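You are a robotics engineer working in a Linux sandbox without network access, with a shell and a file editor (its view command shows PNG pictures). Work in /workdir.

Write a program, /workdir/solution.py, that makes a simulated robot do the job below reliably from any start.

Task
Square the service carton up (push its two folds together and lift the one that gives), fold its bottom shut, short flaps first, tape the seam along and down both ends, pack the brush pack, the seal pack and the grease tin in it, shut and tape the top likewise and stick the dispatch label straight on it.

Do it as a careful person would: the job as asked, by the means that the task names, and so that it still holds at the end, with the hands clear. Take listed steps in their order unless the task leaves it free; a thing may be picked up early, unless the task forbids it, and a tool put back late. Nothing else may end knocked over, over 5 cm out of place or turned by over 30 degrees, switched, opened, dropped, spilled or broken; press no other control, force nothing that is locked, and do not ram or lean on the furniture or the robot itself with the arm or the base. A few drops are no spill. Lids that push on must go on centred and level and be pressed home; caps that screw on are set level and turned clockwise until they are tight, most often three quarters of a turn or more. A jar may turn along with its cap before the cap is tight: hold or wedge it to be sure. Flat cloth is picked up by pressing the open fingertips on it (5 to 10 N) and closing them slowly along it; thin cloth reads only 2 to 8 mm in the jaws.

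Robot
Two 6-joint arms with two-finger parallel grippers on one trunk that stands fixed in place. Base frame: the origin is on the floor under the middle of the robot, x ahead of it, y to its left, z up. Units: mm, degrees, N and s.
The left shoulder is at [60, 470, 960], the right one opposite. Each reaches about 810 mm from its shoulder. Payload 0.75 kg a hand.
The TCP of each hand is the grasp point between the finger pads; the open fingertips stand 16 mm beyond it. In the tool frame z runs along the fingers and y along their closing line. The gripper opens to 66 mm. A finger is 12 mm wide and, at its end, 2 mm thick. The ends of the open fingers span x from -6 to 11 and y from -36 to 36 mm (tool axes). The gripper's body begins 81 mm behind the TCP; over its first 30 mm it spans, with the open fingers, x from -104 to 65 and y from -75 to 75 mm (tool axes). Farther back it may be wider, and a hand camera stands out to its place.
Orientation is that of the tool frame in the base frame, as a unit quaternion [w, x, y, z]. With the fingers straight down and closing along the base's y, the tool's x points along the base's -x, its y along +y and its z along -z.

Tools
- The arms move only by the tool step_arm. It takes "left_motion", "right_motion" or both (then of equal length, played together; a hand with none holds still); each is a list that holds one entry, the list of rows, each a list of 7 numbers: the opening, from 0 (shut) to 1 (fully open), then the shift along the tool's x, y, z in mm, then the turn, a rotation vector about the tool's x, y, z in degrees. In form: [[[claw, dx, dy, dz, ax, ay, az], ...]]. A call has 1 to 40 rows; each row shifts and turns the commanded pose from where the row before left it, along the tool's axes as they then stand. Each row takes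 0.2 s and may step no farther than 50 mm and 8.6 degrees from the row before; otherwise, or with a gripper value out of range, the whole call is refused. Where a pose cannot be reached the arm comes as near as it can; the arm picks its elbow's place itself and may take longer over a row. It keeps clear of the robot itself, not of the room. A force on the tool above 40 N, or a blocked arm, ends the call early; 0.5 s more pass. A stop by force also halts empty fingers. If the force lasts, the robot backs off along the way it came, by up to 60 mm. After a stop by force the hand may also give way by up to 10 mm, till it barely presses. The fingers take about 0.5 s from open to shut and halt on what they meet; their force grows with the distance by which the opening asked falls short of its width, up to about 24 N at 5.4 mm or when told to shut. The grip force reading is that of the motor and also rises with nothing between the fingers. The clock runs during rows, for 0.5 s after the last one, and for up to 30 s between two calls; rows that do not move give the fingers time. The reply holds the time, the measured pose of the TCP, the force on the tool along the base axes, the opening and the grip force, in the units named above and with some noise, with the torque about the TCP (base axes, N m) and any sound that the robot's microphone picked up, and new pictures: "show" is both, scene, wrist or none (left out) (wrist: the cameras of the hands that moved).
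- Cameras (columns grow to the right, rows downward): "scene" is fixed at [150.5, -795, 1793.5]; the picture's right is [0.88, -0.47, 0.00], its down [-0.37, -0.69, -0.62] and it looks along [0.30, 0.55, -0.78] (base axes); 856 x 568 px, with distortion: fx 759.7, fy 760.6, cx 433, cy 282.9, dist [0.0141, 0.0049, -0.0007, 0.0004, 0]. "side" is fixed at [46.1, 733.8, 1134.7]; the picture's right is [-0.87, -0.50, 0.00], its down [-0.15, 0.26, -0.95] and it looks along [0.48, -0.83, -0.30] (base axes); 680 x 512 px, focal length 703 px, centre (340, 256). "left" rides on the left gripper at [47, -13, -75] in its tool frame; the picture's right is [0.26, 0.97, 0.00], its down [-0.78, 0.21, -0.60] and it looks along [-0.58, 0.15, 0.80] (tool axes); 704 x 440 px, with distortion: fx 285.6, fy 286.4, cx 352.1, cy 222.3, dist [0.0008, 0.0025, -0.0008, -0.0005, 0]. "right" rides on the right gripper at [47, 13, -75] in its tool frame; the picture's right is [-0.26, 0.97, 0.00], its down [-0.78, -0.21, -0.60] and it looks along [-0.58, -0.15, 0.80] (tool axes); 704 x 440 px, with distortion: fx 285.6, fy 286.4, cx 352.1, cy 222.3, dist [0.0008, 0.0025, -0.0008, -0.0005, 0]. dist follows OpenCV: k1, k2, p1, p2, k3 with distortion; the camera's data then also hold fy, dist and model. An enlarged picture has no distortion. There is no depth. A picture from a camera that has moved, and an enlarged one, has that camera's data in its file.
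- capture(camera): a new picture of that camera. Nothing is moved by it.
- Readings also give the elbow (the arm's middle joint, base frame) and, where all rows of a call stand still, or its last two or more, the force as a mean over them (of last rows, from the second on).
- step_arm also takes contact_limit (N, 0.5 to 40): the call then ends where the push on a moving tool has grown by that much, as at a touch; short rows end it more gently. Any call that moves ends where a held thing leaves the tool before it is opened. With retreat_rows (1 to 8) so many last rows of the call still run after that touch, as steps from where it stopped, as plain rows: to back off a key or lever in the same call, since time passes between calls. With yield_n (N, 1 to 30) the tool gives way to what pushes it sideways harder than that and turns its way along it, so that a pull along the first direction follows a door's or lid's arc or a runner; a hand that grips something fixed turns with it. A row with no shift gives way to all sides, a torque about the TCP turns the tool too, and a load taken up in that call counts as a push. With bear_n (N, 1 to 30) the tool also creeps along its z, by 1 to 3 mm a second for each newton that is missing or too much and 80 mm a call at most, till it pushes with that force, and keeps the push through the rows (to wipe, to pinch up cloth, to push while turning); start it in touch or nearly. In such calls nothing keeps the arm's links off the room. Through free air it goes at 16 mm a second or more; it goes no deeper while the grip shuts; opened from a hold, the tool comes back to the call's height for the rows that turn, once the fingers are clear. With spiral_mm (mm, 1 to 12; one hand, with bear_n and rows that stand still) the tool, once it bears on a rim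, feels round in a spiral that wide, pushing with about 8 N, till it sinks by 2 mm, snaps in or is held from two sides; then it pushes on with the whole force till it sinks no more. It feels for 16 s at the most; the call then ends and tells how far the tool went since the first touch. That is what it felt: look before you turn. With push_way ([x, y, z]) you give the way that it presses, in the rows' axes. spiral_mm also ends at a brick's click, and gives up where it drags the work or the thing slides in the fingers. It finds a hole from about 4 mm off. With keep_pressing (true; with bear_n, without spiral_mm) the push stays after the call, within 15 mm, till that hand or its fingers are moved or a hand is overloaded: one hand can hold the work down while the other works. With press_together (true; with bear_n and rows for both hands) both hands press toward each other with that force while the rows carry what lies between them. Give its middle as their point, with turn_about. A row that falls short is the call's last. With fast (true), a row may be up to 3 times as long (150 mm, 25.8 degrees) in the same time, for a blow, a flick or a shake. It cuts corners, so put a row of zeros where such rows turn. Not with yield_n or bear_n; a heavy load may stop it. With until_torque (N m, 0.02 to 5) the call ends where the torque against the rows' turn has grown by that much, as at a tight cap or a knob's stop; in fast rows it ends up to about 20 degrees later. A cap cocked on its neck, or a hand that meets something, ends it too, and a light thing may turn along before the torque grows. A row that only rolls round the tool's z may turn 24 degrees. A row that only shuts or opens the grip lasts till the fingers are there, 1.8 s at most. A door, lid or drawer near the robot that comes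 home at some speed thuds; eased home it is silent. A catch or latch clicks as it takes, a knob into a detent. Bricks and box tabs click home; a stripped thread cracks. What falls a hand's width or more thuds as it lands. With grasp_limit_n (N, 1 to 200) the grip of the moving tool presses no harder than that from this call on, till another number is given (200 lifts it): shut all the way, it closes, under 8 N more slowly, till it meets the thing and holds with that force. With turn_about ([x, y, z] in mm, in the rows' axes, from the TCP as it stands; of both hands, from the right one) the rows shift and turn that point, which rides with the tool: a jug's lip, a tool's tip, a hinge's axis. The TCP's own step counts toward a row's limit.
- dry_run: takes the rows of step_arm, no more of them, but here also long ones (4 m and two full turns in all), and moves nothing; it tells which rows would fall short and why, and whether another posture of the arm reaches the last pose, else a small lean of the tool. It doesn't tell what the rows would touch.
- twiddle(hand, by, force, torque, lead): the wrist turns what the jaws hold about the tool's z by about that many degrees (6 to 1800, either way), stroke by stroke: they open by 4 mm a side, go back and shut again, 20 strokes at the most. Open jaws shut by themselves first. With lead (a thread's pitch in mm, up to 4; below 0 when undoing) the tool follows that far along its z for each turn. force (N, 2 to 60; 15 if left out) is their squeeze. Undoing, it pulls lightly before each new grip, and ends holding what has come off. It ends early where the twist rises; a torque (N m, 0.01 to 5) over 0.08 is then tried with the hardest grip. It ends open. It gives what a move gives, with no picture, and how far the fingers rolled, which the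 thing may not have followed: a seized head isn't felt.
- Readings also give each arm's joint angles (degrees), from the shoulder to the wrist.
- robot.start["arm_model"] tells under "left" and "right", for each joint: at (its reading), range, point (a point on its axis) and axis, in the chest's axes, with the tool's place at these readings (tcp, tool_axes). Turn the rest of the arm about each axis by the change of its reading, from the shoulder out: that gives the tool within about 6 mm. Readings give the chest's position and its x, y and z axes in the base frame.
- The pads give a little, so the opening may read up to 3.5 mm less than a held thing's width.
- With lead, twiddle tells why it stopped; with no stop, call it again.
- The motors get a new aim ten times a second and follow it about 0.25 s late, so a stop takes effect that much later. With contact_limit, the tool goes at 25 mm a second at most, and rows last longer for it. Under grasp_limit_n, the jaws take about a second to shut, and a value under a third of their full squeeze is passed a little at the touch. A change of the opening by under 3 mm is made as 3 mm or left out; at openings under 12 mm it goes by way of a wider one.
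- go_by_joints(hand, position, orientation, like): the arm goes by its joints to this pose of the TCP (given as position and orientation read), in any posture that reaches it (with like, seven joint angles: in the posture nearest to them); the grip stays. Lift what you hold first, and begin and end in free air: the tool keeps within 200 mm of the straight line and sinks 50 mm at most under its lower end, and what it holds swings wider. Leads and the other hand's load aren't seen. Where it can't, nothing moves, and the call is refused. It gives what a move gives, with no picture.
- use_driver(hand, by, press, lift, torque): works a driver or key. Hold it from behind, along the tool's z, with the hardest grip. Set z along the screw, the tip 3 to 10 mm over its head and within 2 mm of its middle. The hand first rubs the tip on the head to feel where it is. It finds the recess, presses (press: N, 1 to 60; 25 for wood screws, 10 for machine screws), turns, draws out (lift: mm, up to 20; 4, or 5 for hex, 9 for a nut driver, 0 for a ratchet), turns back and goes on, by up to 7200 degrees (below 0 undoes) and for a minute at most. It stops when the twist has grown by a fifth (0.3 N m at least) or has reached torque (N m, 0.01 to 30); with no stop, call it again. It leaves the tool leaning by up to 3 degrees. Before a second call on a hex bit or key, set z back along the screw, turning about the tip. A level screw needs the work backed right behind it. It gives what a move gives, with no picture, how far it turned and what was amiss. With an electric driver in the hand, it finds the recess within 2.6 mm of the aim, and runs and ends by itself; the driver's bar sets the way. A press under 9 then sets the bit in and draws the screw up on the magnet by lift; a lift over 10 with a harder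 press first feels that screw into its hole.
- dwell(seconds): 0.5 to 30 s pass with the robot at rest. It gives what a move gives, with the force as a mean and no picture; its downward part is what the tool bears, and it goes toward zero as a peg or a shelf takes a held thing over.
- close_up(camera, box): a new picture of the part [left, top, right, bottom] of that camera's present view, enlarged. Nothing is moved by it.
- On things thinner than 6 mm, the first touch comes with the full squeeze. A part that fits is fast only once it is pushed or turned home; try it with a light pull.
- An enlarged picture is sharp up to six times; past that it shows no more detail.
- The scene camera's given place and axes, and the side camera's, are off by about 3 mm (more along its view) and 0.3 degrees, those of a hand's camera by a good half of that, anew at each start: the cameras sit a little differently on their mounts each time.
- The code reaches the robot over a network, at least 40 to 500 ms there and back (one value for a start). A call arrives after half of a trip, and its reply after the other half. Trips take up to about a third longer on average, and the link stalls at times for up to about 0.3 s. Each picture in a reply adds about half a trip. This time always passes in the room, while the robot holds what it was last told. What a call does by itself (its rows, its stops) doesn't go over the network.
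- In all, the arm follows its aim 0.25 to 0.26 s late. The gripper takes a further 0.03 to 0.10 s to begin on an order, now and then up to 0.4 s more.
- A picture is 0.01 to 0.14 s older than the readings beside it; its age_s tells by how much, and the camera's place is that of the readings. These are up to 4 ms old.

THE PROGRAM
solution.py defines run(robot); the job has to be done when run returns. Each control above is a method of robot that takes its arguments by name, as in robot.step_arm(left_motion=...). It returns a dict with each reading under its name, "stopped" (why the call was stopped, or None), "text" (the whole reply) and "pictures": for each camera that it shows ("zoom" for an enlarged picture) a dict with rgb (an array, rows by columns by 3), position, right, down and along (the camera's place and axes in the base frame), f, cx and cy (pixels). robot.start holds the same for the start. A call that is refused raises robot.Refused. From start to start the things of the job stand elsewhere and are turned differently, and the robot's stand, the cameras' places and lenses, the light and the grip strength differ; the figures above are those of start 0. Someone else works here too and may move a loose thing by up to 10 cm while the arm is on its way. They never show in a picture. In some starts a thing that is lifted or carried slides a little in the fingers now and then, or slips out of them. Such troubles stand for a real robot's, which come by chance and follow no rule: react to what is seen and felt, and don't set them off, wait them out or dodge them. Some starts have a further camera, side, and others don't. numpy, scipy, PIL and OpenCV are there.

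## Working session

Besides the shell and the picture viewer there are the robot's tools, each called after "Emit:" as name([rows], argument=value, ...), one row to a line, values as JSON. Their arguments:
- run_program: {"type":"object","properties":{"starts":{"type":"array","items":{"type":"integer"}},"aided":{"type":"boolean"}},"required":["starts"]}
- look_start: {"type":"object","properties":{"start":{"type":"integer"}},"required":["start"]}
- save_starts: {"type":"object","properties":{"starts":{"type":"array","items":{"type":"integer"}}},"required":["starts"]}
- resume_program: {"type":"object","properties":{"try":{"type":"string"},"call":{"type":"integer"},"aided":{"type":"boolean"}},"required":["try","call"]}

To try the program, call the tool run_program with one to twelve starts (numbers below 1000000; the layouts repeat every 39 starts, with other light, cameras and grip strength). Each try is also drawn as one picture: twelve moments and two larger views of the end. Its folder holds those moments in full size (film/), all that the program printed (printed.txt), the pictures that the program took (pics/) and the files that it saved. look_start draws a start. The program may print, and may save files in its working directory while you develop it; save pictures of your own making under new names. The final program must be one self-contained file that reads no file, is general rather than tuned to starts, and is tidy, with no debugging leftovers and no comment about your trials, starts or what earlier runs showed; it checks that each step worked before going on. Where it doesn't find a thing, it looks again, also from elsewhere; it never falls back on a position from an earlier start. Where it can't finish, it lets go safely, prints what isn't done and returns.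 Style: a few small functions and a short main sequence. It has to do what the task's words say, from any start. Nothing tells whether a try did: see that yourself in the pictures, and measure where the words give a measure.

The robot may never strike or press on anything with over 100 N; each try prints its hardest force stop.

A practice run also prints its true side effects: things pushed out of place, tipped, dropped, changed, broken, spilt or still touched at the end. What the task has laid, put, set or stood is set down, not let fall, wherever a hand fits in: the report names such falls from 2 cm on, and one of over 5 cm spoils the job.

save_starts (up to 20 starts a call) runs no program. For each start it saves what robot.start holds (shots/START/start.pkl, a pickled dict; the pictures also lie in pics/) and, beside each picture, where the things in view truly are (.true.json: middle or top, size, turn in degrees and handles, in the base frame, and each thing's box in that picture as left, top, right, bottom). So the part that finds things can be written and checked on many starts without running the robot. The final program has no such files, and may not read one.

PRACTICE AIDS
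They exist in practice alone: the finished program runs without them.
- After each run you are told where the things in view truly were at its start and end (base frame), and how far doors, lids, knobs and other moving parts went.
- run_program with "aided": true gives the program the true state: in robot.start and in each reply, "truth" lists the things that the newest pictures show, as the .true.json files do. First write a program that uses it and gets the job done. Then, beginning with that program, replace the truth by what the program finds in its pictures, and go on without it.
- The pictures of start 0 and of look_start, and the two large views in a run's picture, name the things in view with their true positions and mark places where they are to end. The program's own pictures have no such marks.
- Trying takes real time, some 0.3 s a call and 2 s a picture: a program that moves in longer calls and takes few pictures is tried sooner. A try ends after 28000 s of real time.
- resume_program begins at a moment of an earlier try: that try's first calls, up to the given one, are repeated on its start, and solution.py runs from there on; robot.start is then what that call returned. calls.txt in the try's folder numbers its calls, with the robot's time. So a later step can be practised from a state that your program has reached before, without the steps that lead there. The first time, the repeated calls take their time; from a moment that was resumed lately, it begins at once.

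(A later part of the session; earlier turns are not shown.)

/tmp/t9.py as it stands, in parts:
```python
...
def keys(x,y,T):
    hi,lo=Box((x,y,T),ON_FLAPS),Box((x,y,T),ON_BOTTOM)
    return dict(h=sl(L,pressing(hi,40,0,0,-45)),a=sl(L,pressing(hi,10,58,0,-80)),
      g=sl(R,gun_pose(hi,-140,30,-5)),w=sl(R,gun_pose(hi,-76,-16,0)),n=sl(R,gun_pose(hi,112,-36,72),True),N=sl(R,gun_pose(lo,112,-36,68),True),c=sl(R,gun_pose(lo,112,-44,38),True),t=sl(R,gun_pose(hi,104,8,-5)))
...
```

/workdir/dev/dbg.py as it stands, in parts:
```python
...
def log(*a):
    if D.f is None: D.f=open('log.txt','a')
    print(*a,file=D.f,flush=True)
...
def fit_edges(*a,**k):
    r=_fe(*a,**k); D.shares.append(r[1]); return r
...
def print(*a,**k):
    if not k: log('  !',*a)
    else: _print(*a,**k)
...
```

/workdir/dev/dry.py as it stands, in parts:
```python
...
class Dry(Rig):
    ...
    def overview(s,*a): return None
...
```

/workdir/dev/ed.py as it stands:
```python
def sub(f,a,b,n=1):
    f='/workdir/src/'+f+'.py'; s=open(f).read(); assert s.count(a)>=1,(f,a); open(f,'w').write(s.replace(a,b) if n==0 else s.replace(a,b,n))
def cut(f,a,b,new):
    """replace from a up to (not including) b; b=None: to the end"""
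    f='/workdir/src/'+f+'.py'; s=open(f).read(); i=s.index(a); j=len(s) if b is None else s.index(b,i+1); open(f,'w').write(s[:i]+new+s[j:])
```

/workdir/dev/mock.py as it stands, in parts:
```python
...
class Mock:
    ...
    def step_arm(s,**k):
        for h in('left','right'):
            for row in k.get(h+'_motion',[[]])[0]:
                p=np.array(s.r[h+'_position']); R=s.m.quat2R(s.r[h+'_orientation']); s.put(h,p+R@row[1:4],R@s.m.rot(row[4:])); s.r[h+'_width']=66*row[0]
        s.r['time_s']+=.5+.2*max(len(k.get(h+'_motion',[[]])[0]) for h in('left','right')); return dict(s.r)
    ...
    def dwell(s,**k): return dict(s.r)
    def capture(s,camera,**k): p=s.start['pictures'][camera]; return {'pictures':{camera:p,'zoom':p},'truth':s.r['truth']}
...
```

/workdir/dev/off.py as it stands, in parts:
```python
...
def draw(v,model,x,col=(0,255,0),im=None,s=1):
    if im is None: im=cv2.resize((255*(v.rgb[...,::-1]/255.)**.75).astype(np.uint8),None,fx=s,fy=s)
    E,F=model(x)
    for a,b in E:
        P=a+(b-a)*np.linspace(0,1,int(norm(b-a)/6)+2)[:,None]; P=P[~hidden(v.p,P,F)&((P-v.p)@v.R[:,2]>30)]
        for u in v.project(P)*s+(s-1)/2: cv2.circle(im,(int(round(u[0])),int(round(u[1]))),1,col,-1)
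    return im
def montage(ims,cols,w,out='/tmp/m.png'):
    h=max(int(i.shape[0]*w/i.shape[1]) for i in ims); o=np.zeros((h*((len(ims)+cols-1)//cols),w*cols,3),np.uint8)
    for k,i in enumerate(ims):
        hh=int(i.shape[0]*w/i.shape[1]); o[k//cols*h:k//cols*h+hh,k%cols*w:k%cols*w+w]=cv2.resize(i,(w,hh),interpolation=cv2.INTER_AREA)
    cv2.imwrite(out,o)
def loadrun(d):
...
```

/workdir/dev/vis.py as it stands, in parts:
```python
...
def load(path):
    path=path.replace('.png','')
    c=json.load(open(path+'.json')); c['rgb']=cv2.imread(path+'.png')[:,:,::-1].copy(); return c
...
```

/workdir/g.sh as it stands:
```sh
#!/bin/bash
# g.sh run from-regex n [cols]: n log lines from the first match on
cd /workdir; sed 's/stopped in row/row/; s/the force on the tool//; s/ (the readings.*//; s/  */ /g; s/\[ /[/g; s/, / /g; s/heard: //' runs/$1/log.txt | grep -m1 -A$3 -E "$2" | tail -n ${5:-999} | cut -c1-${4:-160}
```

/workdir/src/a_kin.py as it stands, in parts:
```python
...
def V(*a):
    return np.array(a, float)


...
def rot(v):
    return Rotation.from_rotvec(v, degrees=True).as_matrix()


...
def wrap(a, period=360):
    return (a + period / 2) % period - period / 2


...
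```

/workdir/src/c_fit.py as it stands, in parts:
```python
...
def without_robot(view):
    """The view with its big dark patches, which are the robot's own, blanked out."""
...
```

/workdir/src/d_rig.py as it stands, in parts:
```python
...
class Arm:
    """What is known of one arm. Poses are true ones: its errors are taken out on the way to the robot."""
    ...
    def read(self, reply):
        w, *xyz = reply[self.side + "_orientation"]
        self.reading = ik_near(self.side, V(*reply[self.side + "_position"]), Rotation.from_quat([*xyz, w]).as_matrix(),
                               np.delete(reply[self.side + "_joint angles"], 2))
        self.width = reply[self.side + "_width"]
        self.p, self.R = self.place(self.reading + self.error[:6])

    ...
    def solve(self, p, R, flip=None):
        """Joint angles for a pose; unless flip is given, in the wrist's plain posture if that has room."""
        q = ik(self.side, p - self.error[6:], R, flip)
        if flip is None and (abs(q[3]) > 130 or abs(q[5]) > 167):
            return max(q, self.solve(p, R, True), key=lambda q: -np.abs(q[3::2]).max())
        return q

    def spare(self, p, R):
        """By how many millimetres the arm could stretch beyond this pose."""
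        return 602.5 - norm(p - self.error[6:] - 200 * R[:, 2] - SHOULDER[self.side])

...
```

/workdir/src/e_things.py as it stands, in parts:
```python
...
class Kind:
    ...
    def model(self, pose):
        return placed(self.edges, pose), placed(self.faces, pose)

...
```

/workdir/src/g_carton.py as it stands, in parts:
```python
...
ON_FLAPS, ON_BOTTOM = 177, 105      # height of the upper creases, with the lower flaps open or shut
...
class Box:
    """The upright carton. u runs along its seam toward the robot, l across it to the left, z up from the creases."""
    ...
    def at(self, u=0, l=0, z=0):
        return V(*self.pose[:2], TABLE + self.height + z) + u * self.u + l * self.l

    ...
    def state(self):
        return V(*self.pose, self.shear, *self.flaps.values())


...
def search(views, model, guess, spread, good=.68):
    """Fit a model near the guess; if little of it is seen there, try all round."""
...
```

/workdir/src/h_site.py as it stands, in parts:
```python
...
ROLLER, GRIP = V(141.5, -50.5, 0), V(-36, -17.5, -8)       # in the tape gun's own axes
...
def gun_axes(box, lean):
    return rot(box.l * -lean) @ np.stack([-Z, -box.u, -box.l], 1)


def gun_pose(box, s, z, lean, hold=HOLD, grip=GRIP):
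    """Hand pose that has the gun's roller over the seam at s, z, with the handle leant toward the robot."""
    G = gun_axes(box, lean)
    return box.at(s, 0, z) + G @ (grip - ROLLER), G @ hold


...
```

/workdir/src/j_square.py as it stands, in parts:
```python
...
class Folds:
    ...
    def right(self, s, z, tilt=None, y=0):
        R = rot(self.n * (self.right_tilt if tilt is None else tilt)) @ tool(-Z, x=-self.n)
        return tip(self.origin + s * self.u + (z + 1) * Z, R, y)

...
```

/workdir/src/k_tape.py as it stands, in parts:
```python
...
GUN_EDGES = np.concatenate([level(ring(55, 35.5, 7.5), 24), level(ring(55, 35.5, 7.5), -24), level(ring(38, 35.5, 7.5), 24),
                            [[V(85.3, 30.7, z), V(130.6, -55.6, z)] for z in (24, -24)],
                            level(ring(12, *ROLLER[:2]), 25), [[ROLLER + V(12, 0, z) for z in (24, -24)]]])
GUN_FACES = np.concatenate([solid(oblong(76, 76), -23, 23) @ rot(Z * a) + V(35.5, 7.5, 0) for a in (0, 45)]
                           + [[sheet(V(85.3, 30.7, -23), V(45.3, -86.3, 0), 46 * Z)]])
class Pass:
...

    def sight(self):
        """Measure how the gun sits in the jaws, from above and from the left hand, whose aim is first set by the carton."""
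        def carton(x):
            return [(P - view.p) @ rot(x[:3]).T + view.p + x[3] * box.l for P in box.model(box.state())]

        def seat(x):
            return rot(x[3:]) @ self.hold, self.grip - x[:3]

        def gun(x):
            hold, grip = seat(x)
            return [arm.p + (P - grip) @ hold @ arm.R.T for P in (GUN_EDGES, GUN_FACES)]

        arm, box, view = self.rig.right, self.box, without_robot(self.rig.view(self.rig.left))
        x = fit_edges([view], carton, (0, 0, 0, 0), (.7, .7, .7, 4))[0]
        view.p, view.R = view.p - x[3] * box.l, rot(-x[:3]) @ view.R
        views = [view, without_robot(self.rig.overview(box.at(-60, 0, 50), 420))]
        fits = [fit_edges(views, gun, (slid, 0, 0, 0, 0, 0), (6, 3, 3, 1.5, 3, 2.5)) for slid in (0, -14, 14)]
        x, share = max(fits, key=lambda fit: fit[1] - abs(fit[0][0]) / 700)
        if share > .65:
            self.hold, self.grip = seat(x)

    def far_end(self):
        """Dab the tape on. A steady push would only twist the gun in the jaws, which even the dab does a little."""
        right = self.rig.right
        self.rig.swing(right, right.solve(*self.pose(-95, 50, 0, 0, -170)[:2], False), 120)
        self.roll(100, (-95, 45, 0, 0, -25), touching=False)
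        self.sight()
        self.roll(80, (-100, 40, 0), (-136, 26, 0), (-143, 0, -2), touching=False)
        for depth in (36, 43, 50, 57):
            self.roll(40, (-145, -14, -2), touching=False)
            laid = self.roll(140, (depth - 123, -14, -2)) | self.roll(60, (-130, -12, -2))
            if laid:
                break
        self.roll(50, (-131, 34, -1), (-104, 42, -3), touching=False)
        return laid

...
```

```bash
cd /workdir && cat > dev/sightstat.py <<'E'
import re,glob,sys,numpy as np
np.set_printoptions(precision=1,suppress=True,linewidth=200)
A=[]
for d in sorted(sum((glob.glob(f'runs/{r}*') for r in sys.argv[1:]),[])):
    o=''
    for l in open(d+'/log.txt'):
        if 'Pass.sight' in l and 'true' in l:
            g=lambda k:np.array(re.search(k+r'\[([^\]]*)\]',l).group(1).split(),float)
            e=g('true')-g('roller'); A.append(np.r_[e,g('slid'),g('turn'),g('dbox')]); o+=f' {e[0]:.0f},{e[1]:.0f},{e[2]:.0f}/{g("slid")[1]:.0f}'
    print(d[5:],f'dbox{A[-1][9]:.0f}' if o else '',o[:150])
A=np.array(A); print('mean',A.mean(0)); print('sd',A.std(0)); print('corr s',np.corrcoef(A.T)[0].round(2)*100)
E
python3 dev/sightstat.py 096 097; sed -n '/^def fit_edges/,$p' src/c_fit.py
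```

```text
096_start0 dbox2  6,2,1/0 -4,7,7/1 5,2,2/1 11,3,2/3
096_start17 dbox2  8,10,3/0 -2,7,3/-3 3,1,0/1 7,1,1/2
096_start19 dbox-0  1,8,-5/2 4,3,-3/2
096_start2 dbox2  1,1,0/0 -3,2,-1/0 3,1,0/1 1,1,-2/2 2,2,0/2 3,3,0/2
096_start33 dbox-2  4,2,-1/1 2,3,-4/2 0,0,-2/3 0,-1,-4/5
096_start5  
096_start6 dbox4  3,0,-3/-0 -6,8,-11/-0 2,-1,-3/2 -5,11,-11/1 -1,0,3/3 -5,1,0/5
096_start8  
097_start48 dbox2  -7,0,3/0 -9,3,4/0 -1,-1,1/1 -6,1,1/2
097_start49 dbox-1  15,11,5/4 13,7,2/5 7,7,1/3 5,4,0/3
097_start5 dbox-2  6,3,-3/4 5,-5,-4/5 15,13,5/1 3,7,-3/2
097_start51 dbox-1  -1,1,-1/0 1,1,0/0 -1,3,-2/1 2,0,1/1 0,-1,0/3
097_start53 dbox-7  11,8,2/6 14,9,7/8 18,1,6/5 24,5,12/8 25,-1,9/5 25,4,12/7 18,11,7/4 23,11,11/6 18,7,6/6 18,8,7/8
097_start62 dbox-6  3,-1,-2/1
097_start67  
097_start70 dbox2  6,5,5/4 6,8,6/4 3,3,3/2 5,5,2/3
097_start73 dbox0  13,12,5/3 9,12,4/4 1,4,0/5 3,4,1/4 2,4,1/4
097_start8 dbox4  9,9,4/3 8,12,6/5 2,1,1/2 -3,0,-1/1
mean [ 5.2  4.1  1.4  2.4  2.7  1.2  0.2 -0.2 -0.8 -0.9 -1.7  0.2]
sd [7.8 4.1 4.4 5.3 2.2 2.3 0.7 1.8 1.8 3.7 3.1 0.7]
corr s [100.  39.  70.  57.  69.   1.  21.  52. -81. -72.   9.  -3.]
def fit_edges(views, model, x, spread, reach=36):
    """Parameters near x that lay the model's edges on edges in the views, and the share of them that is seen.

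    model(x) gives its edges (n, 2, 3) and the faces (m, 4, 3) that may hide them."""
    x0, x, spread, rng = V(*x), V(*x), V(*spread), np.random.default_rng(0)
    ends = model(x)[0]
    cuts = [np.arange(4, norm(b - a) - 3, 8) / norm(b - a) for a, b in ends]
    which, part = np.repeat(np.arange(len(ends)), list(map(len, cuts))), np.concatenate(cuts)[:, None]

    def points(x):
        e = model(x)[0][which]
        return e[:, 0] * (1 - part) + e[:, 1] * part

    for width, blurs in ((1, (5, 4, 3, 3, 2, 2, 1.5, 1.5)), (.25, (1.5, 1.2, 1, 1, .7, .7))):
        P, (ends, faces) = points(x), model(x)
        moves = np.array([(points(x + d * .1) - P) * 10 for d in np.diag(spread)])
        found = [contrast(v, P, ends[which, 1] - ends[which, 0], faces, reach) for v in views]
        profiles = np.concatenate([profiles[seen] for profiles, _, seen in found])
        gains = np.float32(np.concatenate([(moves * across).sum(2)[:, seen] for _, across, seen in found], 1))
        if len(profiles) < 20:
            return x, 0.0
        mean, cov, rows = 0 * x, np.eye(len(x)) * width ** 2, np.arange(len(profiles))
        for blur in blurs:
            soft = cv2.GaussianBlur(profiles, (0, 1), blur, borderType=cv2.BORDER_CONSTANT) * max(1, blur) ** .5
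            tries = rng.multivariate_normal(mean, cov, 1200)
            at = np.clip(np.float32(tries) @ gains + reach + .5, 0, 2 * reach).astype(int)
            score = soft[rows, at].sum(1) - .5 * ((tries + (x - x0) / spread) ** 2).sum(1)
            best = tries[np.argsort(score)[-40:]]
            mean, cov = best.mean(0), np.cov(best.T) * 1.5 + np.eye(len(x)) * 1e-4
        x = x + mean * spread
    at = np.clip(mean @ gains + reach + .5, 0, 2 * reach).astype(int)
    return x, float((cv2.dilate(profiles, np.ones((1, 3)))[rows, at] > .15).mean())


def sheet(o, a, b):
    """Corners of the parallelogram that a and b span from o."""
    return np.array([o, o + a, o + a + b, o + b])


def outlined(faces):
    faces = np.array(faces)
    return np.stack([faces, np.roll(faces, -1, 1)], 2).reshape(-1, 2, 3), faces
```

```bash
cd /workdir && cat > /tmp/a.py <<'E'
exec(open('/workdir/dev/off.py').read())
def truth(v):
    T=v.seen; c=(V(*T['carton']['centre'])+T['back wall']['centre'])/2; B=Box(V(c[0],c[1],wrap(T['carton']['yaw']-165,180)+165),ON_FLAPS if c[2]>830 else ON_BOTTOM,90,(90,)*4)
    t=T['red tape gun']; c=V(*t['centre']); h=V(*t['handles'][0]); g=np.degrees(np.arctan2((h-c)@B.u,(h-c)[2]))-11.2
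    G=gun_axes(B,g); G=rot(B.u*np.degrees(((c-h)@B.l)/88)*-1*np.sign(np.cross(B.u,-Z)@B.l)*-1)@G
    return B,c,G
for run in sys.argv[1:]:
  Vs,seen,err=loadrun('runs/'+run); ims=[]
  vs=[v for v in Vs if 'sight' in v.tag][:4]
  for v in vs:
    B,c,G=truth(v); w=without_robot(v)
    gun=lambda x:[c+x[:3]+P@G.T for P in (GUN_EDGES,GUN_FACES)]
    box=lambda x:[P+x[:3] for P in B.model(B.state())]
    xg,sg=fit_edges([w],lambda x:gun(x[0]*B.u+x[1]*Z),(0,0),(8,8)); xb,sb=fit_edges([w],lambda x:box(x[0]*B.u+x[1]*Z),(0,0),(8,8))
    print(run,v.n,v.name,'seen-true gun',xg,f'{sg:.2f} box',xb,f'{sb:.2f}')
    im=draw(v,gun,0*X); ims.append(draw(v,box,0*X,(255,0,255),im))
  if run==sys.argv[1]: montage(ims[:2],2,640)
E
python3 /tmp/a.py 097_start53 097_start49 097_start48 097_start73
```

```text
097_start53 345 left seen-true gun [3.4 0.9] 0.87 box [3.2 3.2] 0.99
097_start53 346 scene seen-true gun [2.3 3.1] 0.81 box [-0.4  0.4] 0.91
097_start53 353 left seen-true gun [ 7.1 -0.6] 0.98 box [3.2 3.5] 0.99
097_start53 354 scene seen-true gun [1.8 3. ] 0.84 box [0.2 1.9] 0.91
097_start49 300 left seen-true gun [-3.4  0.8] 0.81 box [2.2 2.2] 0.99
097_start49 301 scene seen-true gun [-1.9  1.4] 0.75 box [-2.8 -0.9] 0.91
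097_start49 308 left seen-true gun [-0.3  0.2] 0.98 box [0.3 1.8] 0.98
097_start49 309 scene seen-true gun [-0.5  3.1] 0.68 box [-3.  -0.1] 0.89
097_start48 362 left seen-true gun [-2.3 -0.9] 0.87 box [0.5 0.9] 1.00
097_start48 363 scene seen-true gun [-3.6 -0.7] 0.79 box [-4.1 -0.6] 0.94
097_start48 370 left seen-true gun [ 1.1 -2. ] 0.94 box [0.7 1.4] 1.00
097_start48 371 scene seen-true gun [-3.2 -0.1] 0.78 box [-5.2 -0.8] 0.88
097_start73 529 left seen-true gun [10.  -0.3] 0.78 box [4.3 4.9] 0.95
097_start73 530 scene seen-true gun [-1.6  2.8] 0.73 box [-2.2  4.3] 0.91
097_start73 537 left seen-true gun [14.8 -1.8] 1.00 box [4.1 4.8] 0.95
097_start73 538 scene seen-true gun [-1.1  4.5] 0.64 box [-2.6  4.3] 0.90
```

View /tmp/m.png

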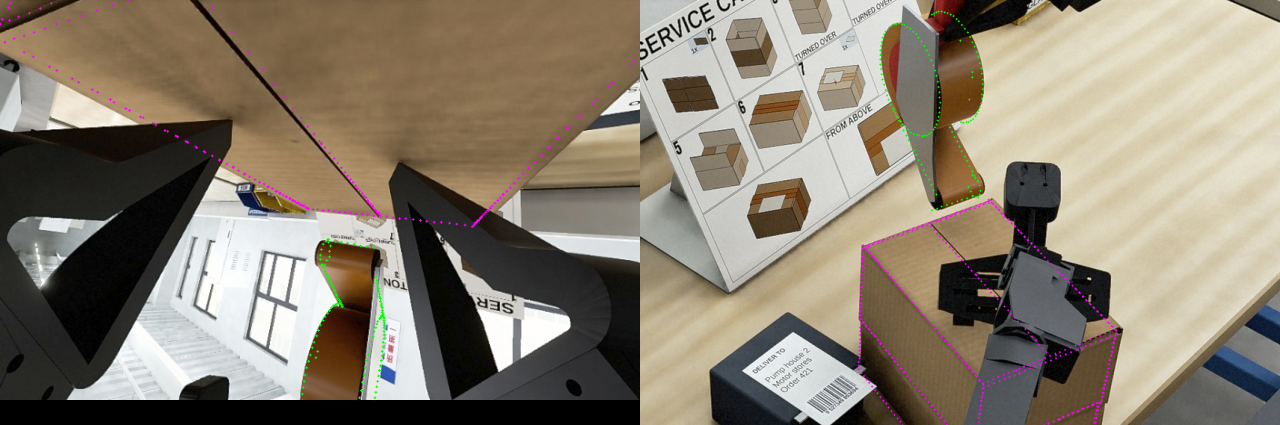

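```bash
cd /workdir && cat > dev/t_sight.py <<'E'
exec(open('/workdir/dev/off.py').read())
import re
def truth(v):
    T=v.seen; c=(V(*T['carton']['centre'])+T['back wall']['centre'])/2; B=Box(V(c[0],c[1],wrap(T['carton']['yaw']-165,180)+165),ON_FLAPS if c[2]>830 else ON_BOTTOM,90,(90,)*4)
    t=T['red tape gun']; c=V(*t['centre']); h=V(*t['handles'][0]); g=np.degrees(np.arctan2((h-c)@B.u,(h-c)[2]))-11.2
    G=gun_axes(B,g); G=rot(np.cross(G[:,0],B.l)*np.degrees(((c-h)@B.l)/88))@G
    return B,c,G
import copy
def aimed(view,box,spread,thr):
    v=copy.copy(view)
    def carton(x): return [(P-v.p)@rot(x[:3]).T+v.p+x[3]*box.u+x[4]*box.l+x[5]*Z for P in box.model(box.state())]
    x,sh=fit_edges([v],carton,[0]*6,spread)
    if sh>thr: v.p,v.R=v.p-rot(-x[:3])@(x[3]*box.u+x[4]*box.l+x[5]*Z),rot(-x[:3])@v.R
    return v,sh
VAR={'old':((.7,.7,.7,.01,4,.01),None),'L6':((.5,.5,.5,4,4,3),None),'L6S':((.5,.5,.5,4,4,3),(.01,.01,.01,4,4,3)),'L3S':((.2,.2,.2,4,4,3),(.01,.01,.01,4,4,3))}
E={k:[] for k in VAR}; rng=np.random.default_rng(1); SH=[]
for d in sorted(sum((glob.glob(f'runs/{r}*') for r in sys.argv[1:]),[])):
  L=[l for l in open(d+'/log.txt') if 'Pass.sight' in l]
  if not L: continue
  Vs,seen,err=loadrun(d); vs=[v for v in Vs if 'sight' in v.tag]
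  for l,vl,vsn in list(zip(L,vs[::2],vs[1::2]))[:4]:
    if 'true' not in l: continue
    db=np.array(re.search(r'dbox\[([^\]]*)\]',l).group(1).split(),float)
    B,c,G=truth(vsn); Be=Box(B.pose+db,B.height,90,(90,)*4); wl,ws=without_robot(vl),without_robot(vsn)
    off=rng.normal(size=6)*V(4,2,2,1,2,1.5); c0=c+G@GRIP+V(*db[:2],0)
    def gun(x):
        x=x+off; return [c0+(P-GRIP+x[:3])@rot(x[3:])@G.T for P in (GUN_EDGES,GUN_FACES,ROLLER)]
    rel=lambda P,b:V((P-b.at())@b.u,(P-b.at())@b.l,(P-b.at())[2])
    for k,(a,b) in VAR.items():
        views=[aimed(wl,Be,a,0)[0],aimed(ws,Be,b,.6)[0] if b else ws]
        if k=='L6S': SH.append(aimed(ws,Be,b,.6)[1])
        x,sh=fit_edges(views,lambda x:gun(x)[:2],[0]*6,(6,3,3,1.5,3,2.5))
        E[k].append(np.r_[rel(c+G@ROLLER,B)-rel(gun(x)[2],Be),sh*100])
for k,e in E.items(): e=np.array(e); print(k,len(e),'mean',e.mean(0),'sd',e.std(0),'min',e.min(0),'max',e.max(0))
print(np.sort(SH)[:12]*100)
E
time python3 dev/t_sight.py 096 097
```

```text
old 55 mean [ 3.2  3.3  0.5 87.7] sd [5.6 4.6 4.1 7.5] min [ -7.9 -15.5 -16.4  73.1] max [ 19.3  10.8   8.9 100. ]
L6 55 mean [ 3.6  2.8  0.6 88.2] sd [4.9 3.4 3.  7.5] min [ -8.6  -2.6 -11.2  73.9] max [ 17.7   9.5   7.2 100. ]
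L6S 55 mean [ 1.4  2.7  1.5 88.7] sd [3.1 2.5 1.6 7.7] min [-6.2 -1.8 -2.8 71.9] max [ 7.8  7.8  5.1 99.2]
L3S 55 mean [ 1.3  2.5  1.4 89. ] sd [3.2 2.7 1.7 7.8] min [-7.6 -3.1 -2.9 72.6] max [  9.    8.5   6.  100. ]
[83.5 85.8 87.1 88.1 88.3 89.5 89.9 91.  91.  91.2 91.3 91.3]
real	0m29.017s
user	0m48.645s
sys	0m1.362s
```

```bash
cd /workdir && ./g.sh 097_start62 "> take_gun" 16 220 | sed 's/ c\[.*//; s/stopped in //; s/; the comm.*//' | cut -c1-190; grep -A12 -m1 "> take_gun" runs/097_start51/log.txt | grep -E "STOP|sight|far_end" | sed 's/ c\[.*//; s/stopped in //; s/; the comm.*//; s/  */ /g' | cut -c1-170;  grep -B3 "limit at 40" runs/097_start73/log.txt | head -4| sed 's/ c\[.*//; s/stopped in //; s/; the comm.*//; s/  */ /g' | cut -c1-170
```

```text
 > take_gun grip 25.9 q[-28. 28. 126. 93. 23. -131.] (50s)
#378 far_end:1505 R[523 -323 1144] e[2 2 -1] F[-10 0 -8] w21.8 gun0 roller[-95 -167 52] t90 
#379 far_end:1506 R[555 -184 1138] e[0 1 -2] F[-11 -3 -9] w21.8 gun-0 roller[-93 -22 47] t91 
 > Pass.sight roller[-96 -21 48] true[-93 -22 46] t91 g-0 dbox[-6.1 -3.9 0.4] turn[0.1 -2.9 0.4] slid[-5.1 1.3 3.3] shares [99.2 93.6 94.4 92. ] 
#383 far_end:1508 R[616 -172 1090] e[3 -3 2] F[-8 -2 -6] w21.8 gun-2 roller[-143 -2 0] t89 
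#384 far_end:1510 R[619 -165 1032] e[4 5 -42] F[35 10 -2] w21.8 gun-5 roller[-135 -3 -56] t87 
#385 far_end:1511 R[616 -163 1010] e[57 -7 -65] F[-10 -3 -6] w22.0 gun-5 roller[-131 -1 -79] t87 STOP row 2 (right hand): passed its limit at 40 N (the reading
 ! a move was stopped: row 2 (right hand): passed its limit at 40 N
#386 set_down:1049 R[598 -182 1059] e[43 0 -101] F[-9 -4 -8] w23.1 gun-4 roller[-123 -16 -33] t87 STOP row 10 (right hand): passed its limit at 40 N (the readin
 ! a move was stopped: row 10 (right hand): passed its limit at 40 N
#388 back_off:1792 L[386 -113 963] e[2 1 6] F[6 -12 0] w65.8
#389 let_go:1801 L[385 -113 1055] e[-1 0 5] F[-5 14 -5] w65.7
 > search [387. -121. 162. 89. 90. 52. 88. 50.] share 0.82 true [391.5 -121.5 162. ]
 > site_score 10 
#398 press_longs:1410 R[461 -145 1037] e[3 -1 -13] F[-12 -10 -6] w66.0
#399 press_longs:1410 R[458 -142 987] e[0 1 -8] F[11 10 2] w66.0 
#400 press_longs:1410 R[459 -145 996] e[1 -2 0] F[1 1 -4] w66.0 
#279 far_end:1505 R[ 497 -307 1145] e[-1 3 0] F[-10 0 -10] w21.8 gun0 roller[ -93 -174 55] t89 
#280 far_end:1506 R[ 520 -165 1138] e[ 1 1 -1] F[-12 -4 -8] w21.8 gun-0 roller[-94 -26 49] t90 
 > Pass.sight roller[-94 -27 50] true[-95 -26 49] t90 g-0 dbox[-1.6 -5. 0.3] turn[-0.8 -0.3 1. ] slid[-5.6 0.1 3.7] shares [100. 92.9 92.8 94.3] 
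#284 far_end:1508 R[ 578 -147 1087] e[ 1 -1 0] F[-16 -5 -10] w21.8 gun-1 roller[-145 3 -1] t90 
#285 far_end:1510 R[ 580 -146 1075] e[1 0 1] F[2 1 1] w21.8 gun-1 roller[-146 3 -14] t90 
#286 far_end:1511 R[ 557 -145 1013] e[ 36 -7 -60] F[-11 -4 -7] w22.6 gun-1 roller[-125 3 -80] t91 STOP row 3 (right hand): the force on the tool passed its limit at 40 N 
 > Pass.sight roller[-96 -31 48] true[-95 -27 48] t89 g-1 dbox[ 0.6 -3.3 -0.4] turn[-0.2 0.7 1.3] slid[-1.4 4.7 1.9] shares [100. 81.8 80.3 80.5] 
#921 far_end:1508 R[ 595 -165 1018] e[ 2 0 -2] F[-14 -4 -6] w21.8 gun-2 roller[-144 3 -1] t90 
#922 far_end:1510 R[ 596 -164 1005] e[ 1 0 -1] F[ 1 1 -1] w21.8 gun-2 roller[-143 4 -15] t90 
#923 far_end:1511 R[ 560 -167 944] e[ 23 -9 -62] F[-8 -4 -5] w23.9 gun4 roller[-125 11 -80] t94 STOP row 3 (right hand): the force on the tool passed its limit at 40 N (t
```

```bash
cd /workdir && cat > /tmp/e.py <<'E'
exec(open('/workdir/dev/ed.py').read())
cut('k_tape','    def sight(self):','    def far_end','''    def aimed(self, view, turn):
        """The view without the robot, and with its camera's place and aim set by the carton."""
        def carton(x):
            return [(P - view.p) @ rot(x[:3]).T + view.p + x[3:] for P in self.box.model(self.box.state())]

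        view = without_robot(view)
        x, share = fit_edges([view], carton, [0] * 6, (turn, turn, turn, 4, 4, 3))
        if share > .6:
            view.p, view.R = view.p - rot(-x[:3]) @ x[3:], rot(-x[:3]) @ view.R
        return view

    def sight(self):
        """Measure how the gun sits in the jaws, from the left hand and from the fixed camera."""
        def seat(x):
            return rot(x[3:]) @ self.hold, self.grip - x[:3]

        def gun(x):
            hold, grip = seat(x)
            return [rig.right.p + (P - grip) @ hold @ rig.right.R.T for P in (GUN_EDGES, GUN_FACES)]

        rig = self.rig
        views = self.aimed(rig.view(rig.left), .5), self.aimed(rig.overview(self.box.at(-60, 0, 50), 420), .01)
        fits = [fit_edges(views, gun, (slid, 0, 0, 0, 0, 0), (6, 3, 3, 1.5, 3, 2.5)) for slid in (0, -14, 14)]
        x, share = max(fits, key=lambda fit: fit[1] - abs(fit[0][0]) / 700)
        if share > .65:
            self.hold, self.grip = seat(x)

''')
E
python3 /tmp/e.py; sed -n '384,387p' runs/097_start62/calls.txt | cut -c1-330; sed -n '76,128p' src/a_kin.py; python3 - <<'E'
import pickle
s=pickle.load(open('/workdir/shots/0/start.pkl','rb'))
print([ (j['at'],j['range']) for j in (s['arm_model']['right']['joints'] if isinstance(s['arm_model']['right'],dict) and 'joints' in s['arm_model']['right'] else [])] or s['arm_model']['right'].keys())
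E
```

```text
384 1416.5 s step_arm
385 1417.7 s step_arm
386 1420.5 s step_arm
387 1422.4 s step_arm
SHOULDER = {"left": V(60, 470, 960), "right": V(60, -470, 960)}
LOW, HIGH = V(-175, -104, 2, -175, -105, -175), V(175, 70, 178, 175, 126, 175)
STIFFNESS = V(150, 250, 300, 79, 70, 10.4)      # N m / rad
FRICTION = V(.25, .85, .5, .25, .3, .25)        # degrees by which a moving joint trails
LINKS = [0 * X, V(60, 0, 300), 300 * X, 0 * X, 200 * X, 0 * X]


def chain(side, q):
    """Joint axes, joint points, and the pose of the TCP."""
    s = 1 if side == "right" else -1
    own = np.array([s * Z, Y, Y, s * X, Y, s * X])
    p, R, axes, points = SHOULDER[side], np.eye(3), [], []
    for a, turn, link in zip(own, rot(own * (q - V(0, 0, 90, 0, 0, 0))[:, None]), LINKS):
        axes.append(R @ a)
        points.append(p)
        R = R @ turn
        p = p + R @ link
    return np.array(axes), np.array(points), p, np.stack([-R[:, 2], R[:, 1], R[:, 0]], 1)


def fk(side, q):
    return chain(side, q)[2:]


def ik(side, p, R, flip=False):
    """Joint angles for a pose; flip picks the wrist posture that is bent upward."""
    w = p - 200 * R[:, 2] - SHOULDER[side]
    bend = np.arccos(np.clip((w @ w - 305.9 ** 2 - 300 ** 2) / (2 * 305.9 * 300), -1, 1))
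    lean = np.arctan2(norm(w[:2]), w[2]) - np.arctan2(300 * np.sin(bend), 305.9 + 300 * np.cos(bend))
    shoulder, elbow = np.degrees(lean) - 11.31, np.degrees(bend) + 11.31
    M = (rot(Z * bearing(w)) @ rot(Y * (shoulder + elbow - 90))).T @ np.stack([R[:, 2], R[:, 1], -R[:, 0]], 1)
    roll, pitch, twist = np.degrees([np.arctan2(M[1, 0], -M[2, 0]), np.arccos(np.clip(M[0, 0], -1, 1)),
                                     np.arctan2(M[0, 1], M[0, 2])])
    if flip:
        roll, pitch, twist = wrap(roll + 180), -pitch, wrap(twist + 180)
    s = 1 if side == "right" else -1
    return V(s * bearing(w), shoulder, elbow, s * roll, pitch, s * twist)


def ik_near(side, p, R, q0):
    both = [q0 + wrap(ik(side, p, R, flip) - q0) for flip in (False, True)]
    return min(both, key=lambda q: np.abs(q - q0).sum())


def slack(q):
    """Degrees left to the nearest joint limit or to the stretched elbow."""
    return min((q - LOW).min(), (HIGH - q).min(), q[2] - 22)


def ease(q):
    """Like slack, but the wrist's straight posture, which rows cannot pass, counts as a limit too."""
    return min(slack(q), abs(q[4]) - 3)

dict_keys(['at', 'range', 'point', 'axis', 'slides', 'tcp', 'tool_axes'])
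```

```bash
cd /workdir && cat > /tmp/a.py <<'E'
exec(open('/workdir/dev/off.py').read())
a=Arm('right')
for pose,h in (((385,-124,162),ON_FLAPS),((352,-125,169),ON_FLAPS)):
  b=Box(pose,h)
  for g in ((-143,0,-2),(-145,-14,-2),(-87,-14,-2)):
    p,R=gun_pose(b,*g); print(p.round(),a.solve(p,R,False).round(),round(a.spare(p,R)))
s=pickle.load(open('/workdir/shots/0/start.pkl','rb')); print(s['arm_model']['right']['range'])
E
python3 /tmp/a.py; for r in 51 62 73; do grep -B8 "limit at 40" runs/097_start$r/log.txt | grep -E "far_end:15(08|10|11)" | sed 's/.* t[0-9]* //; s/STOP.*one//; s/ B[-0-9.]*,.*//' | cut -c1-100| tr '\n' '|'; echo; done; grep -h "far_end:1511" runs/097*/log.txt | awk '{$1="";$2="";print}' | sed 's/ gun.*t[0-9][0-9]//; s/ c\[.*//; s/  */ /g; s/\[ /[/g; s/STOP.*/STOP/' | awk 'NR%2==1' | cut -c1-70 | head -30
```

```text
[ 561. -173. 1093.] [ 18.  24.  65.  47.  64. 115.] 62
[ 563. -173. 1079.] [ 17.  25.  67.  48.  62. 113.] 67
[ 507. -155. 1079.] [ 22.  15.  82.  49.  56. 112.] 107
[ 532. -152. 1093.] [ 20.  23.  66.  49.  67. 111.] 65
[ 534. -152. 1079.] [ 20.  24.  68.  50.  66. 109.] 70
[ 477. -141. 1079.] [ 24.  14.  84.  51.  59. 108.] 113
[[-175.0, 175.0], [-104.0, 70.0], [0.0, 0.0], [2.0, 178.0], [-175.0, 175.0], [-105.0, 126.0], [-175.0, 175.0]]
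  |  |STOP stopped in row 3 (right hand): the force on the tool passed its limit at 40 N (the reading hear|
  |  |W89|
  |  |W89|
 R[500 -182 1078] e[11 -6 -6] F[17 2 -1] w22.4 heard: rip
 R[529 -179 1000] e[7 -5 -6] F[18 1 -4] w23.1 heard: rip
 R[521 -150 1084] e[10 -9 0] F[18 3 -1] w24.4 heard: rip
 R[517 -220 1008] e[8 -4 0] F[18 2 -3] w24.1 heard: rip
 R[548 -158 1071] e[9 -7 -5] F[19 4 -1] w24.1 W89 B90,90,90,90 T.,0,3,
 R[549 -176 1003] e[11 -9 -5] F[22 3 -5] w24.1 heard: rip
 R[557 -145 1013] e[36 -7 -60] F[-11 -4 -7] w22.6 STOP
 R[562 -142 1078] e[-2 0 0] F[-15 -4 -9] w22.0
 R[558 -188 1007] e[0 0 0] F[-13 -2 -6] w22.0
 R[582 -186 1084] e[0 -2 -2] F[-13 -2 -8] w22.1 W89 B91,91,90,90 T.,0,
 R[582 -183 1088] e[0 -2 1] F[-12 -4 -8] w22.1
 R[578 -193 1094] e[0 -3 1] F[-12 -4 -8] w22.4
 R[587 -176 1089] e[1 -3 -1] F[-13 -4 -8] w22.4 heard: rip
 R[584 -169 1089] e[-2 -2 -1] F[-12 -3 -9] w22.4 heard: rip
 R[514 -124 1078] e[10 -6 -5] F[20 4 0] w24.0 heard: rip
 R[510 -193 1007] e[9 -6 -2] F[17 1 -3] w23.7 heard: rip
 R[562 -161 1073] e[11 -8 -9] F[21 3 -2] w24.5 W89 B90,90,90,90 T.,0,2
 R[560 -167 944] e[23 -9 -62] F[-8 -4 -5] w23.9 W89 B90,.,90,90 T90,90
 R[579 -163 1005] e[-2 1 -1] F[-12 -3 -6] w22.1
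 R[582 -185 1087] e[-2 0 0] F[-14 -4 -10] w22.4
 R[587 -191 1009] e[1 -3 1] F[-13 -2 -6] w22.8
```

```bash
cd /workdir && cat > solution.py <<'E'
import numpy as np, cv2
def run(robot):
    def show(r,tag):
        g=[t for t in r.get('truth',[]) if 'gun' in t['name']]
        print(tag,r['time_s'],r['right_position'],'F',r['right_wrist_force'],'M',r['right_moment'],'w',r['right_width'],np.round(r['right_joint angles']).astype(int).tolist(),g[0]['centre'] if g else '',(r.get('stopped') or '')[:30])
    show(robot.start,'s')
    for i in range(4): show(robot.dwell(seconds=.5),i)
    for c in('scene','side'):
        try: cv2.imwrite(c+'.png',robot.capture(camera=c)['pictures'][c]['rgb'][...,::-1])
        except Exception as e: pass
E
```

```text
(no output)
```

Emit:
resume_program(try="097_start62", call=384, aided=true)

```text
start 62: the program ran to its end; ended at 1423 s after 6 calls; force stops 0; side effects: sk carton back bottom is still touched; sk carton front bottom is still touched; sk gun is still touched; picture: runs/098_start62/film.png
truly, at the start (base frame, mm): service carton middle [436.0, -185.0, 742.0], turned -99.0 degrees; brush pack middle [357.0, 152.0, 755.0], turned 13.0 degrees; service carton inside top [392.0, -178.0, 818.0], turned -99.0 degrees; seal pack middle [336.0, 295.0, 753.0], turned 58.0 degrees; grease tin middle [555.0, 202.0, 757.0], turned 141.0 degrees; dispatch label middle [446.0, 27.0, 815.0], turned -98.0 degrees; service carton left bottom flap middle [358.0, -136.0, 748.0], turned to 0.0 degrees (shut 90.0, open 0.0); service carton front bottom flap middle [349.0, -170.0, 742.0], turned to 0.0 degrees (shut 90.0, open 0.0); service carton left wall middle [442.0, -150.0, 748.0], turned to 2.0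 degrees (shut 90.0, open 0.0); service carton back bottom flap middle [325.0, -318.0, 751.0], turned to 0.0 degrees (shut 90.0, open 0.0); label feeder middle [472.0, 23.0, 777.0], turned -98.0 degrees; service carton left top flap middle [526.0, -164.0, 748.0], turned to 0.0 degrees (shut 90.0, open 0.0); service carton back wall middle [412.0, -333.0, 751.0], turned to 178.0 degrees (shut 90.0, open 0.0); service carton right bottom flap middle [323.0, -354.0, 744.0], turned to -0.0 degrees (shut 90.0, open 0.0); service carton front top flap middle [524.0, -199.0, 742.0], turned to 0.0 degrees (shut 90.0, open 0.0); service carton right wall middle [407.0, -368.0, 744.0], turned to 2.0 degrees (shut 90.0, open 0.0)
truly, at the end (base frame, mm): service carton middle [461.0, -60.0, 866.0], turned 166.0 degrees; brush pack middle [357.0, 152.0, 755.0], turned 13.0 degrees; seal pack middle [336.0, 295.0, 753.0], turned 58.0 degrees; grease tin middle [555.0, 202.0, 757.0], turned 141.0 degrees; dispatch label middle [446.0, 27.0, 815.0], turned -98.0 degrees; service carton right bottom flap middle [370.0, -117.0, 913.0], turned to 90.0 degrees (shut 90.0, open 0.0); service carton front bottom flap middle [452.0, -97.0, 917.0], turned to 90.3 degrees (shut 90.0, open 0.0); red tape gun middle [635.0, -175.0, 998.0], turned -159.0 degrees; service carton back bottom flap middle [431.0, -171.0, 917.0], turned to 90.3 degrees (shut 90.0, open 0.0); service carton right wall middle [333.0, -107.0, 866.0], turned to 88.9 degrees (shut 90.0, open 0.0); service carton back wall middle [421.0, -208.0, 866.0], turned to 91.1 degrees (shut 90.0, open 0.0); service carton left bottom flap middle [513.0, -151.0, 913.0], turned to 90.0 degrees (shut 90.0, open 0.0); service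 carton right top flap middle [333.0, -107.0, 781.0], turned to -0.0 degrees (shut 90.0, open 0.0); service carton left wall middle [550.0, -161.0, 866.0], turned to 88.9 degrees (shut 90.0, open 0.0); service carton front top flap middle [461.0, -61.0, 778.0], turned to 2.0 degrees (shut 90.0, open 0.0); service carton back top flap middle [421.0, -208.0, 778.0], turned to -0.1 degrees (shut 90.0, open 0.0)
truly, parts that move: service carton left bottom flap turns from 90 (shut) to 0 (open) degrees: 0 at the start, 0 to 117.7 on the way, 90 at the end; service carton front bottom flap turns from 90 (shut) to 0 (open) degrees: 0 at the start, -1.5 to 90.3 on the way, 90.3 at the end; service carton left wall turns from 90 (shut) to 0 (open) degrees: 2 at the start, 2 to 128.5 on the way, 88.9 at the end; service carton back bottom flap turns from 90 (shut) to 0 (open) degrees: 0 at the start, -17.5 to 90.3 on the way, 90.3 at the end; service carton left top flap turns from 90 (shut) to 0 (open) degrees: 0 at the start, -0.1 to 0 on the way, -0.1 at the end; service carton back wall turns from 90 (shut) to 0 (open) degrees: 178 at the start, 51.5 to 178 on the way, 91.1 at the end; service carton right bottom flap turns from 90 (shut) to 0 (open) degrees: -0 at the start, -0.1 to 132.8 on the way, 90 at the end; service carton front top flap turns from 90 (shut) to 0 (open) degrees: 0 at the start, 0 to 2 on the way, 2 at the end
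s 1416.5 [624.9, -170.6, 1041.7] F [35.7, 9.3, -1.0] M [-0.04, 0.17, 0.12] w 21.8 [15, 46, 0, 36, 46, 75, 124] [635.0, -176.0, 997.0] 
0 1417.9 [624.8, -170.9, 1040.6] F [35.7, 9.3, -1.0] M [-0.08, 0.2, 0.18] w 21.8 [15, 46, 0, 36, 46, 75, 124] [635.0, -176.0, 996.0] 
1 1419.3 [624.6, -170.8, 1041.0] F [33.3, 9.1, -1.3] M [-0.07, 0.21, 0.12] w 21.8 [15, 46, 0, 37, 46, 75, 124] [635.0, -176.0, 996.0] 
2 1420.7 [624.3, -170.6, 1041.8] F [31.5, 8.6, -2.1] M [-0.05, 0.19, 0.14] w 21.8 [15, 46, 0, 37, 46, 75, 124] [635.0, -175.0, 997.0] 
3 1422.1 [624.2, -170.6, 1042.3] F [30.1, 9.2, -2.2] M [-0.03, 0.13, 0.12] w 21.8 [15, 46, 0, 37, 46, 75, 124] [635.0, -175.0, 997.0]
```

```bash
cd /workdir && sed -n '381,385p' runs/097_start62/calls.txt | tr '\n' ';'; sed -n '284,287p' runs/097_start51/calls.txt | tr '\n' ';'; cat > solution.py <<'E'
import numpy as np, cv2
from scipy.spatial.transform import Rotation
def run(robot):
    def show(r,tag):
        print(tag,r['time_s'],r['right_position'],'F',r['right_wrist_force'],'w',r['right_width'],np.round(r['right_joint angles'],1).tolist()[1:4:2],(r.get('stopped') or '')[:30],flush=True)
    r=robot.start; show(r,'s'); open('text.txt','w').write(r['text'])
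    w,*v=r['right_orientation']; R=Rotation.from_quat([*v,w]).as_matrix()
    for d in [(0,0,7)]*8+[(0,0,-7)]*4:
        r=robot.step_arm(right_motion=[[[0,*map(float,R.T@d),0,0,0]]]); show(r,d[2]); open('text.txt','a').write('\n'+r['text'])
E
```

```text
381 1411.7 s capture;382 1412.4 s close_up;383 1415.0 s step_arm;384 1416.5 s step_arm;385 1417.7 s step_arm;284 913.6 s step_arm;285 914.6 s step_arm;286 915.9 s step_arm;287 918.4 s step_arm;
```

Emit:
resume_program(try="097_start62", call=384, aided=true)

```text
start 62: the program ran to its end; ended at 1431 s after 12 calls; force stops 1, the hardest at 40 N; side effects: sk carton back bottom is still touched; sk carton front bottom is still touched; sk gun is still touched; picture: runs/099_start62/film.png
truly, at the start (base frame, mm): service carton middle [436.0, -185.0, 742.0], turned -99.0 degrees; brush pack middle [357.0, 152.0, 755.0], turned 13.0 degrees; service carton inside top [392.0, -178.0, 818.0], turned -99.0 degrees; seal pack middle [336.0, 295.0, 753.0], turned 58.0 degrees; grease tin middle [555.0, 202.0, 757.0], turned 141.0 degrees; dispatch label middle [446.0, 27.0, 815.0], turned -98.0 degrees; service carton left bottom flap middle [358.0, -136.0, 748.0], turned to 0.0 degrees (shut 90.0, open 0.0); service carton front bottom flap middle [349.0, -170.0, 742.0], turned to 0.0 degrees (shut 90.0, open 0.0); service carton left wall middle [442.0, -150.0, 748.0], turned to 2.0 degrees (shut 90.0, open 0.0); service carton back bottom flap middle [325.0, -318.0, 751.0], turned to 0.0 degrees (shut 90.0, open 0.0); label feeder middle [472.0, 23.0, 777.0], turned -98.0 degrees; service carton left top flap middle [526.0, -164.0, 748.0], turned to 0.0 degrees (shut 90.0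, open 0.0); service carton back wall middle [412.0, -333.0, 751.0], turned to 178.0 degrees (shut 90.0, open 0.0); service carton right bottom flap middle [323.0, -354.0, 744.0], turned to -0.0 degrees (shut 90.0, open 0.0); service carton front top flap middle [524.0, -199.0, 742.0], turned to 0.0 degrees (shut 90.0, open 0.0); service carton right wall middle [407.0, -368.0, 744.0], turned to 2.0 degrees (shut 90.0, open 0.0)
truly, at the end (base frame, mm): service carton middle [461.0, -61.0, 866.0], turned 166.0 degrees; brush pack middle [357.0, 152.0, 755.0], turned 13.0 degrees; service carton inside top [442.0, -136.0, 911.0], turned 166.0 degrees; seal pack middle [336.0, 295.0, 753.0], turned 58.0 degrees; grease tin middle [555.0, 202.0, 757.0], turned 141.0 degrees; dispatch label middle [446.0, 27.0, 815.0], turned -98.0 degrees; service carton right bottom flap middle [369.0, -118.0, 913.0], turned to 89.6 degrees (shut 90.0, open 0.0); service carton front bottom flap middle [452.0, -98.0, 919.0], turned to 87.7 degrees (shut 90.0, open 0.0); red tape gun middle [635.0, -177.0, 976.0], turned -157.0 degrees; service carton back bottom flap middle [430.0, -172.0, 918.0], turned to 88.0 degrees (shut 90.0, open 0.0); service carton right wall middle [332.0, -108.0, 866.0], turned to 88.8 degrees (shut 90.0, open 0.0); service carton back wall middle [421.0, -210.0, 866.0], turned to 91.2 degrees (shut 90.0, open 0.0); service carton left bottom flap middle [513.0, -152.0, 913.0], turned to 89.6 degrees (shut 90.0, open 0.0); service carton left wall middle [550.0, -162.0, 866.0], turned to 88.8 degrees (shut 90.0, open 0.0); service carton right top flap middle [332.0, -108.0, 782.0], turned to -0.0 degrees (shut 90.0, open 0.0); service carton front top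 flap middle [461.0, -62.0, 778.0], turned to 1.1 degrees (shut 90.0, open 0.0)
truly, parts that move: service carton left bottom flap turns from 90 (shut) to 0 (open) degrees: 0 at the start, 0 to 90 on the way, 89.6 at the end; service carton front bottom flap turns from 90 (shut) to 0 (open) degrees: 0 at the start, 0 to 90.3 on the way, 87.7 at the end; service carton left wall turns from 90 (shut) to 0 (open) degrees: 2 at the start, 2 to 88.9 on the way, 88.8 at the end; service carton back bottom flap turns from 90 (shut) to 0 (open) degrees: 0 at the start, 0 to 90.3 on the way, 88 at the end; service carton left top flap turns from 90 (shut) to 0 (open) degrees: 0 at the start, 0 to 0 on the way, 0 at the end; service carton back wall turns from 90 (shut) to 0 (open) degrees: 178 at the start, 91.1 to 178 on the way, 91.2 at the end; service carton right bottom flap turns from 90 (shut) to 0 (open) degrees: -0 at the start, -0 to 90 on the way, 89.6 at the end; service carton front top flap turns from 90 (shut) to 0 (open) degrees: 0 at the start, 0 to 2 on the way, 1.1 at the end
s 1416.5 [624.9, -170.6, 1041.7] F [35.7, 9.3, -1.0] w 21.8 [45.9, 36.2] 
7 1417.6 [624.2, -170.6, 1053.1] F [12.8, 3.4, -7.9] w 21.8 [45.6, 34.7] 
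7 1418.7 [621.2, -170.8, 1076.8] F [2.5, 1.0, -7.3] w 21.8 [44.8, 32.1] 
7 1420.0 [618.1, -171.4, 1095.3] F [-3.3, -0.6, -7.2] w 21.8 [44.4, 29.3] 
7 1421.1 [613.9, -172.4, 1114.2] F [-9.5, -2.6, -7.8] w 21.8 [44.0, 26.7] 
7 1422.2 [611.9, -172.8, 1128.5] F [-12.2, -3.5, -9.7] w 21.8 [45.3, 21.4] 
7 1423.3 [610.4, -173.1, 1136.8] F [-7.1, -3.1, -5.4] w 21.8 [46.8, 17.0] 
7 1424.4 [610.4, -173.0, 1136.8] F [-7.1, -2.1, -5.8] w 21.8 [46.8, 16.8] 
7 1425.6 [609.7, -173.3, 1138.1] F [-5.8, -1.6, -4.8] w 21.8 [47.6, 14.9] 
-7 1426.9 [618.8, -171.2, 1096.0] F [20.6, 6.4, 0.7] w 21.8 [48.2, 21.5] 
-7 1428.5 [624.3, -170.2, 1056.5] F [-6.5, -2.1, -6.5] w 21.8 [48.9, 27.2] stopped in row 1 (right hand):
-7 1429.6 [625.6, -170.3, 1036.5] F [14.3, 4.2, 0.8] w 21.8 [49.4, 29.8] 
-7 1430.7 [626.8, -170.3, 1022.1] F [17.3, 4.1, -1.1] w 21.8 [49.6, 32.0]
```

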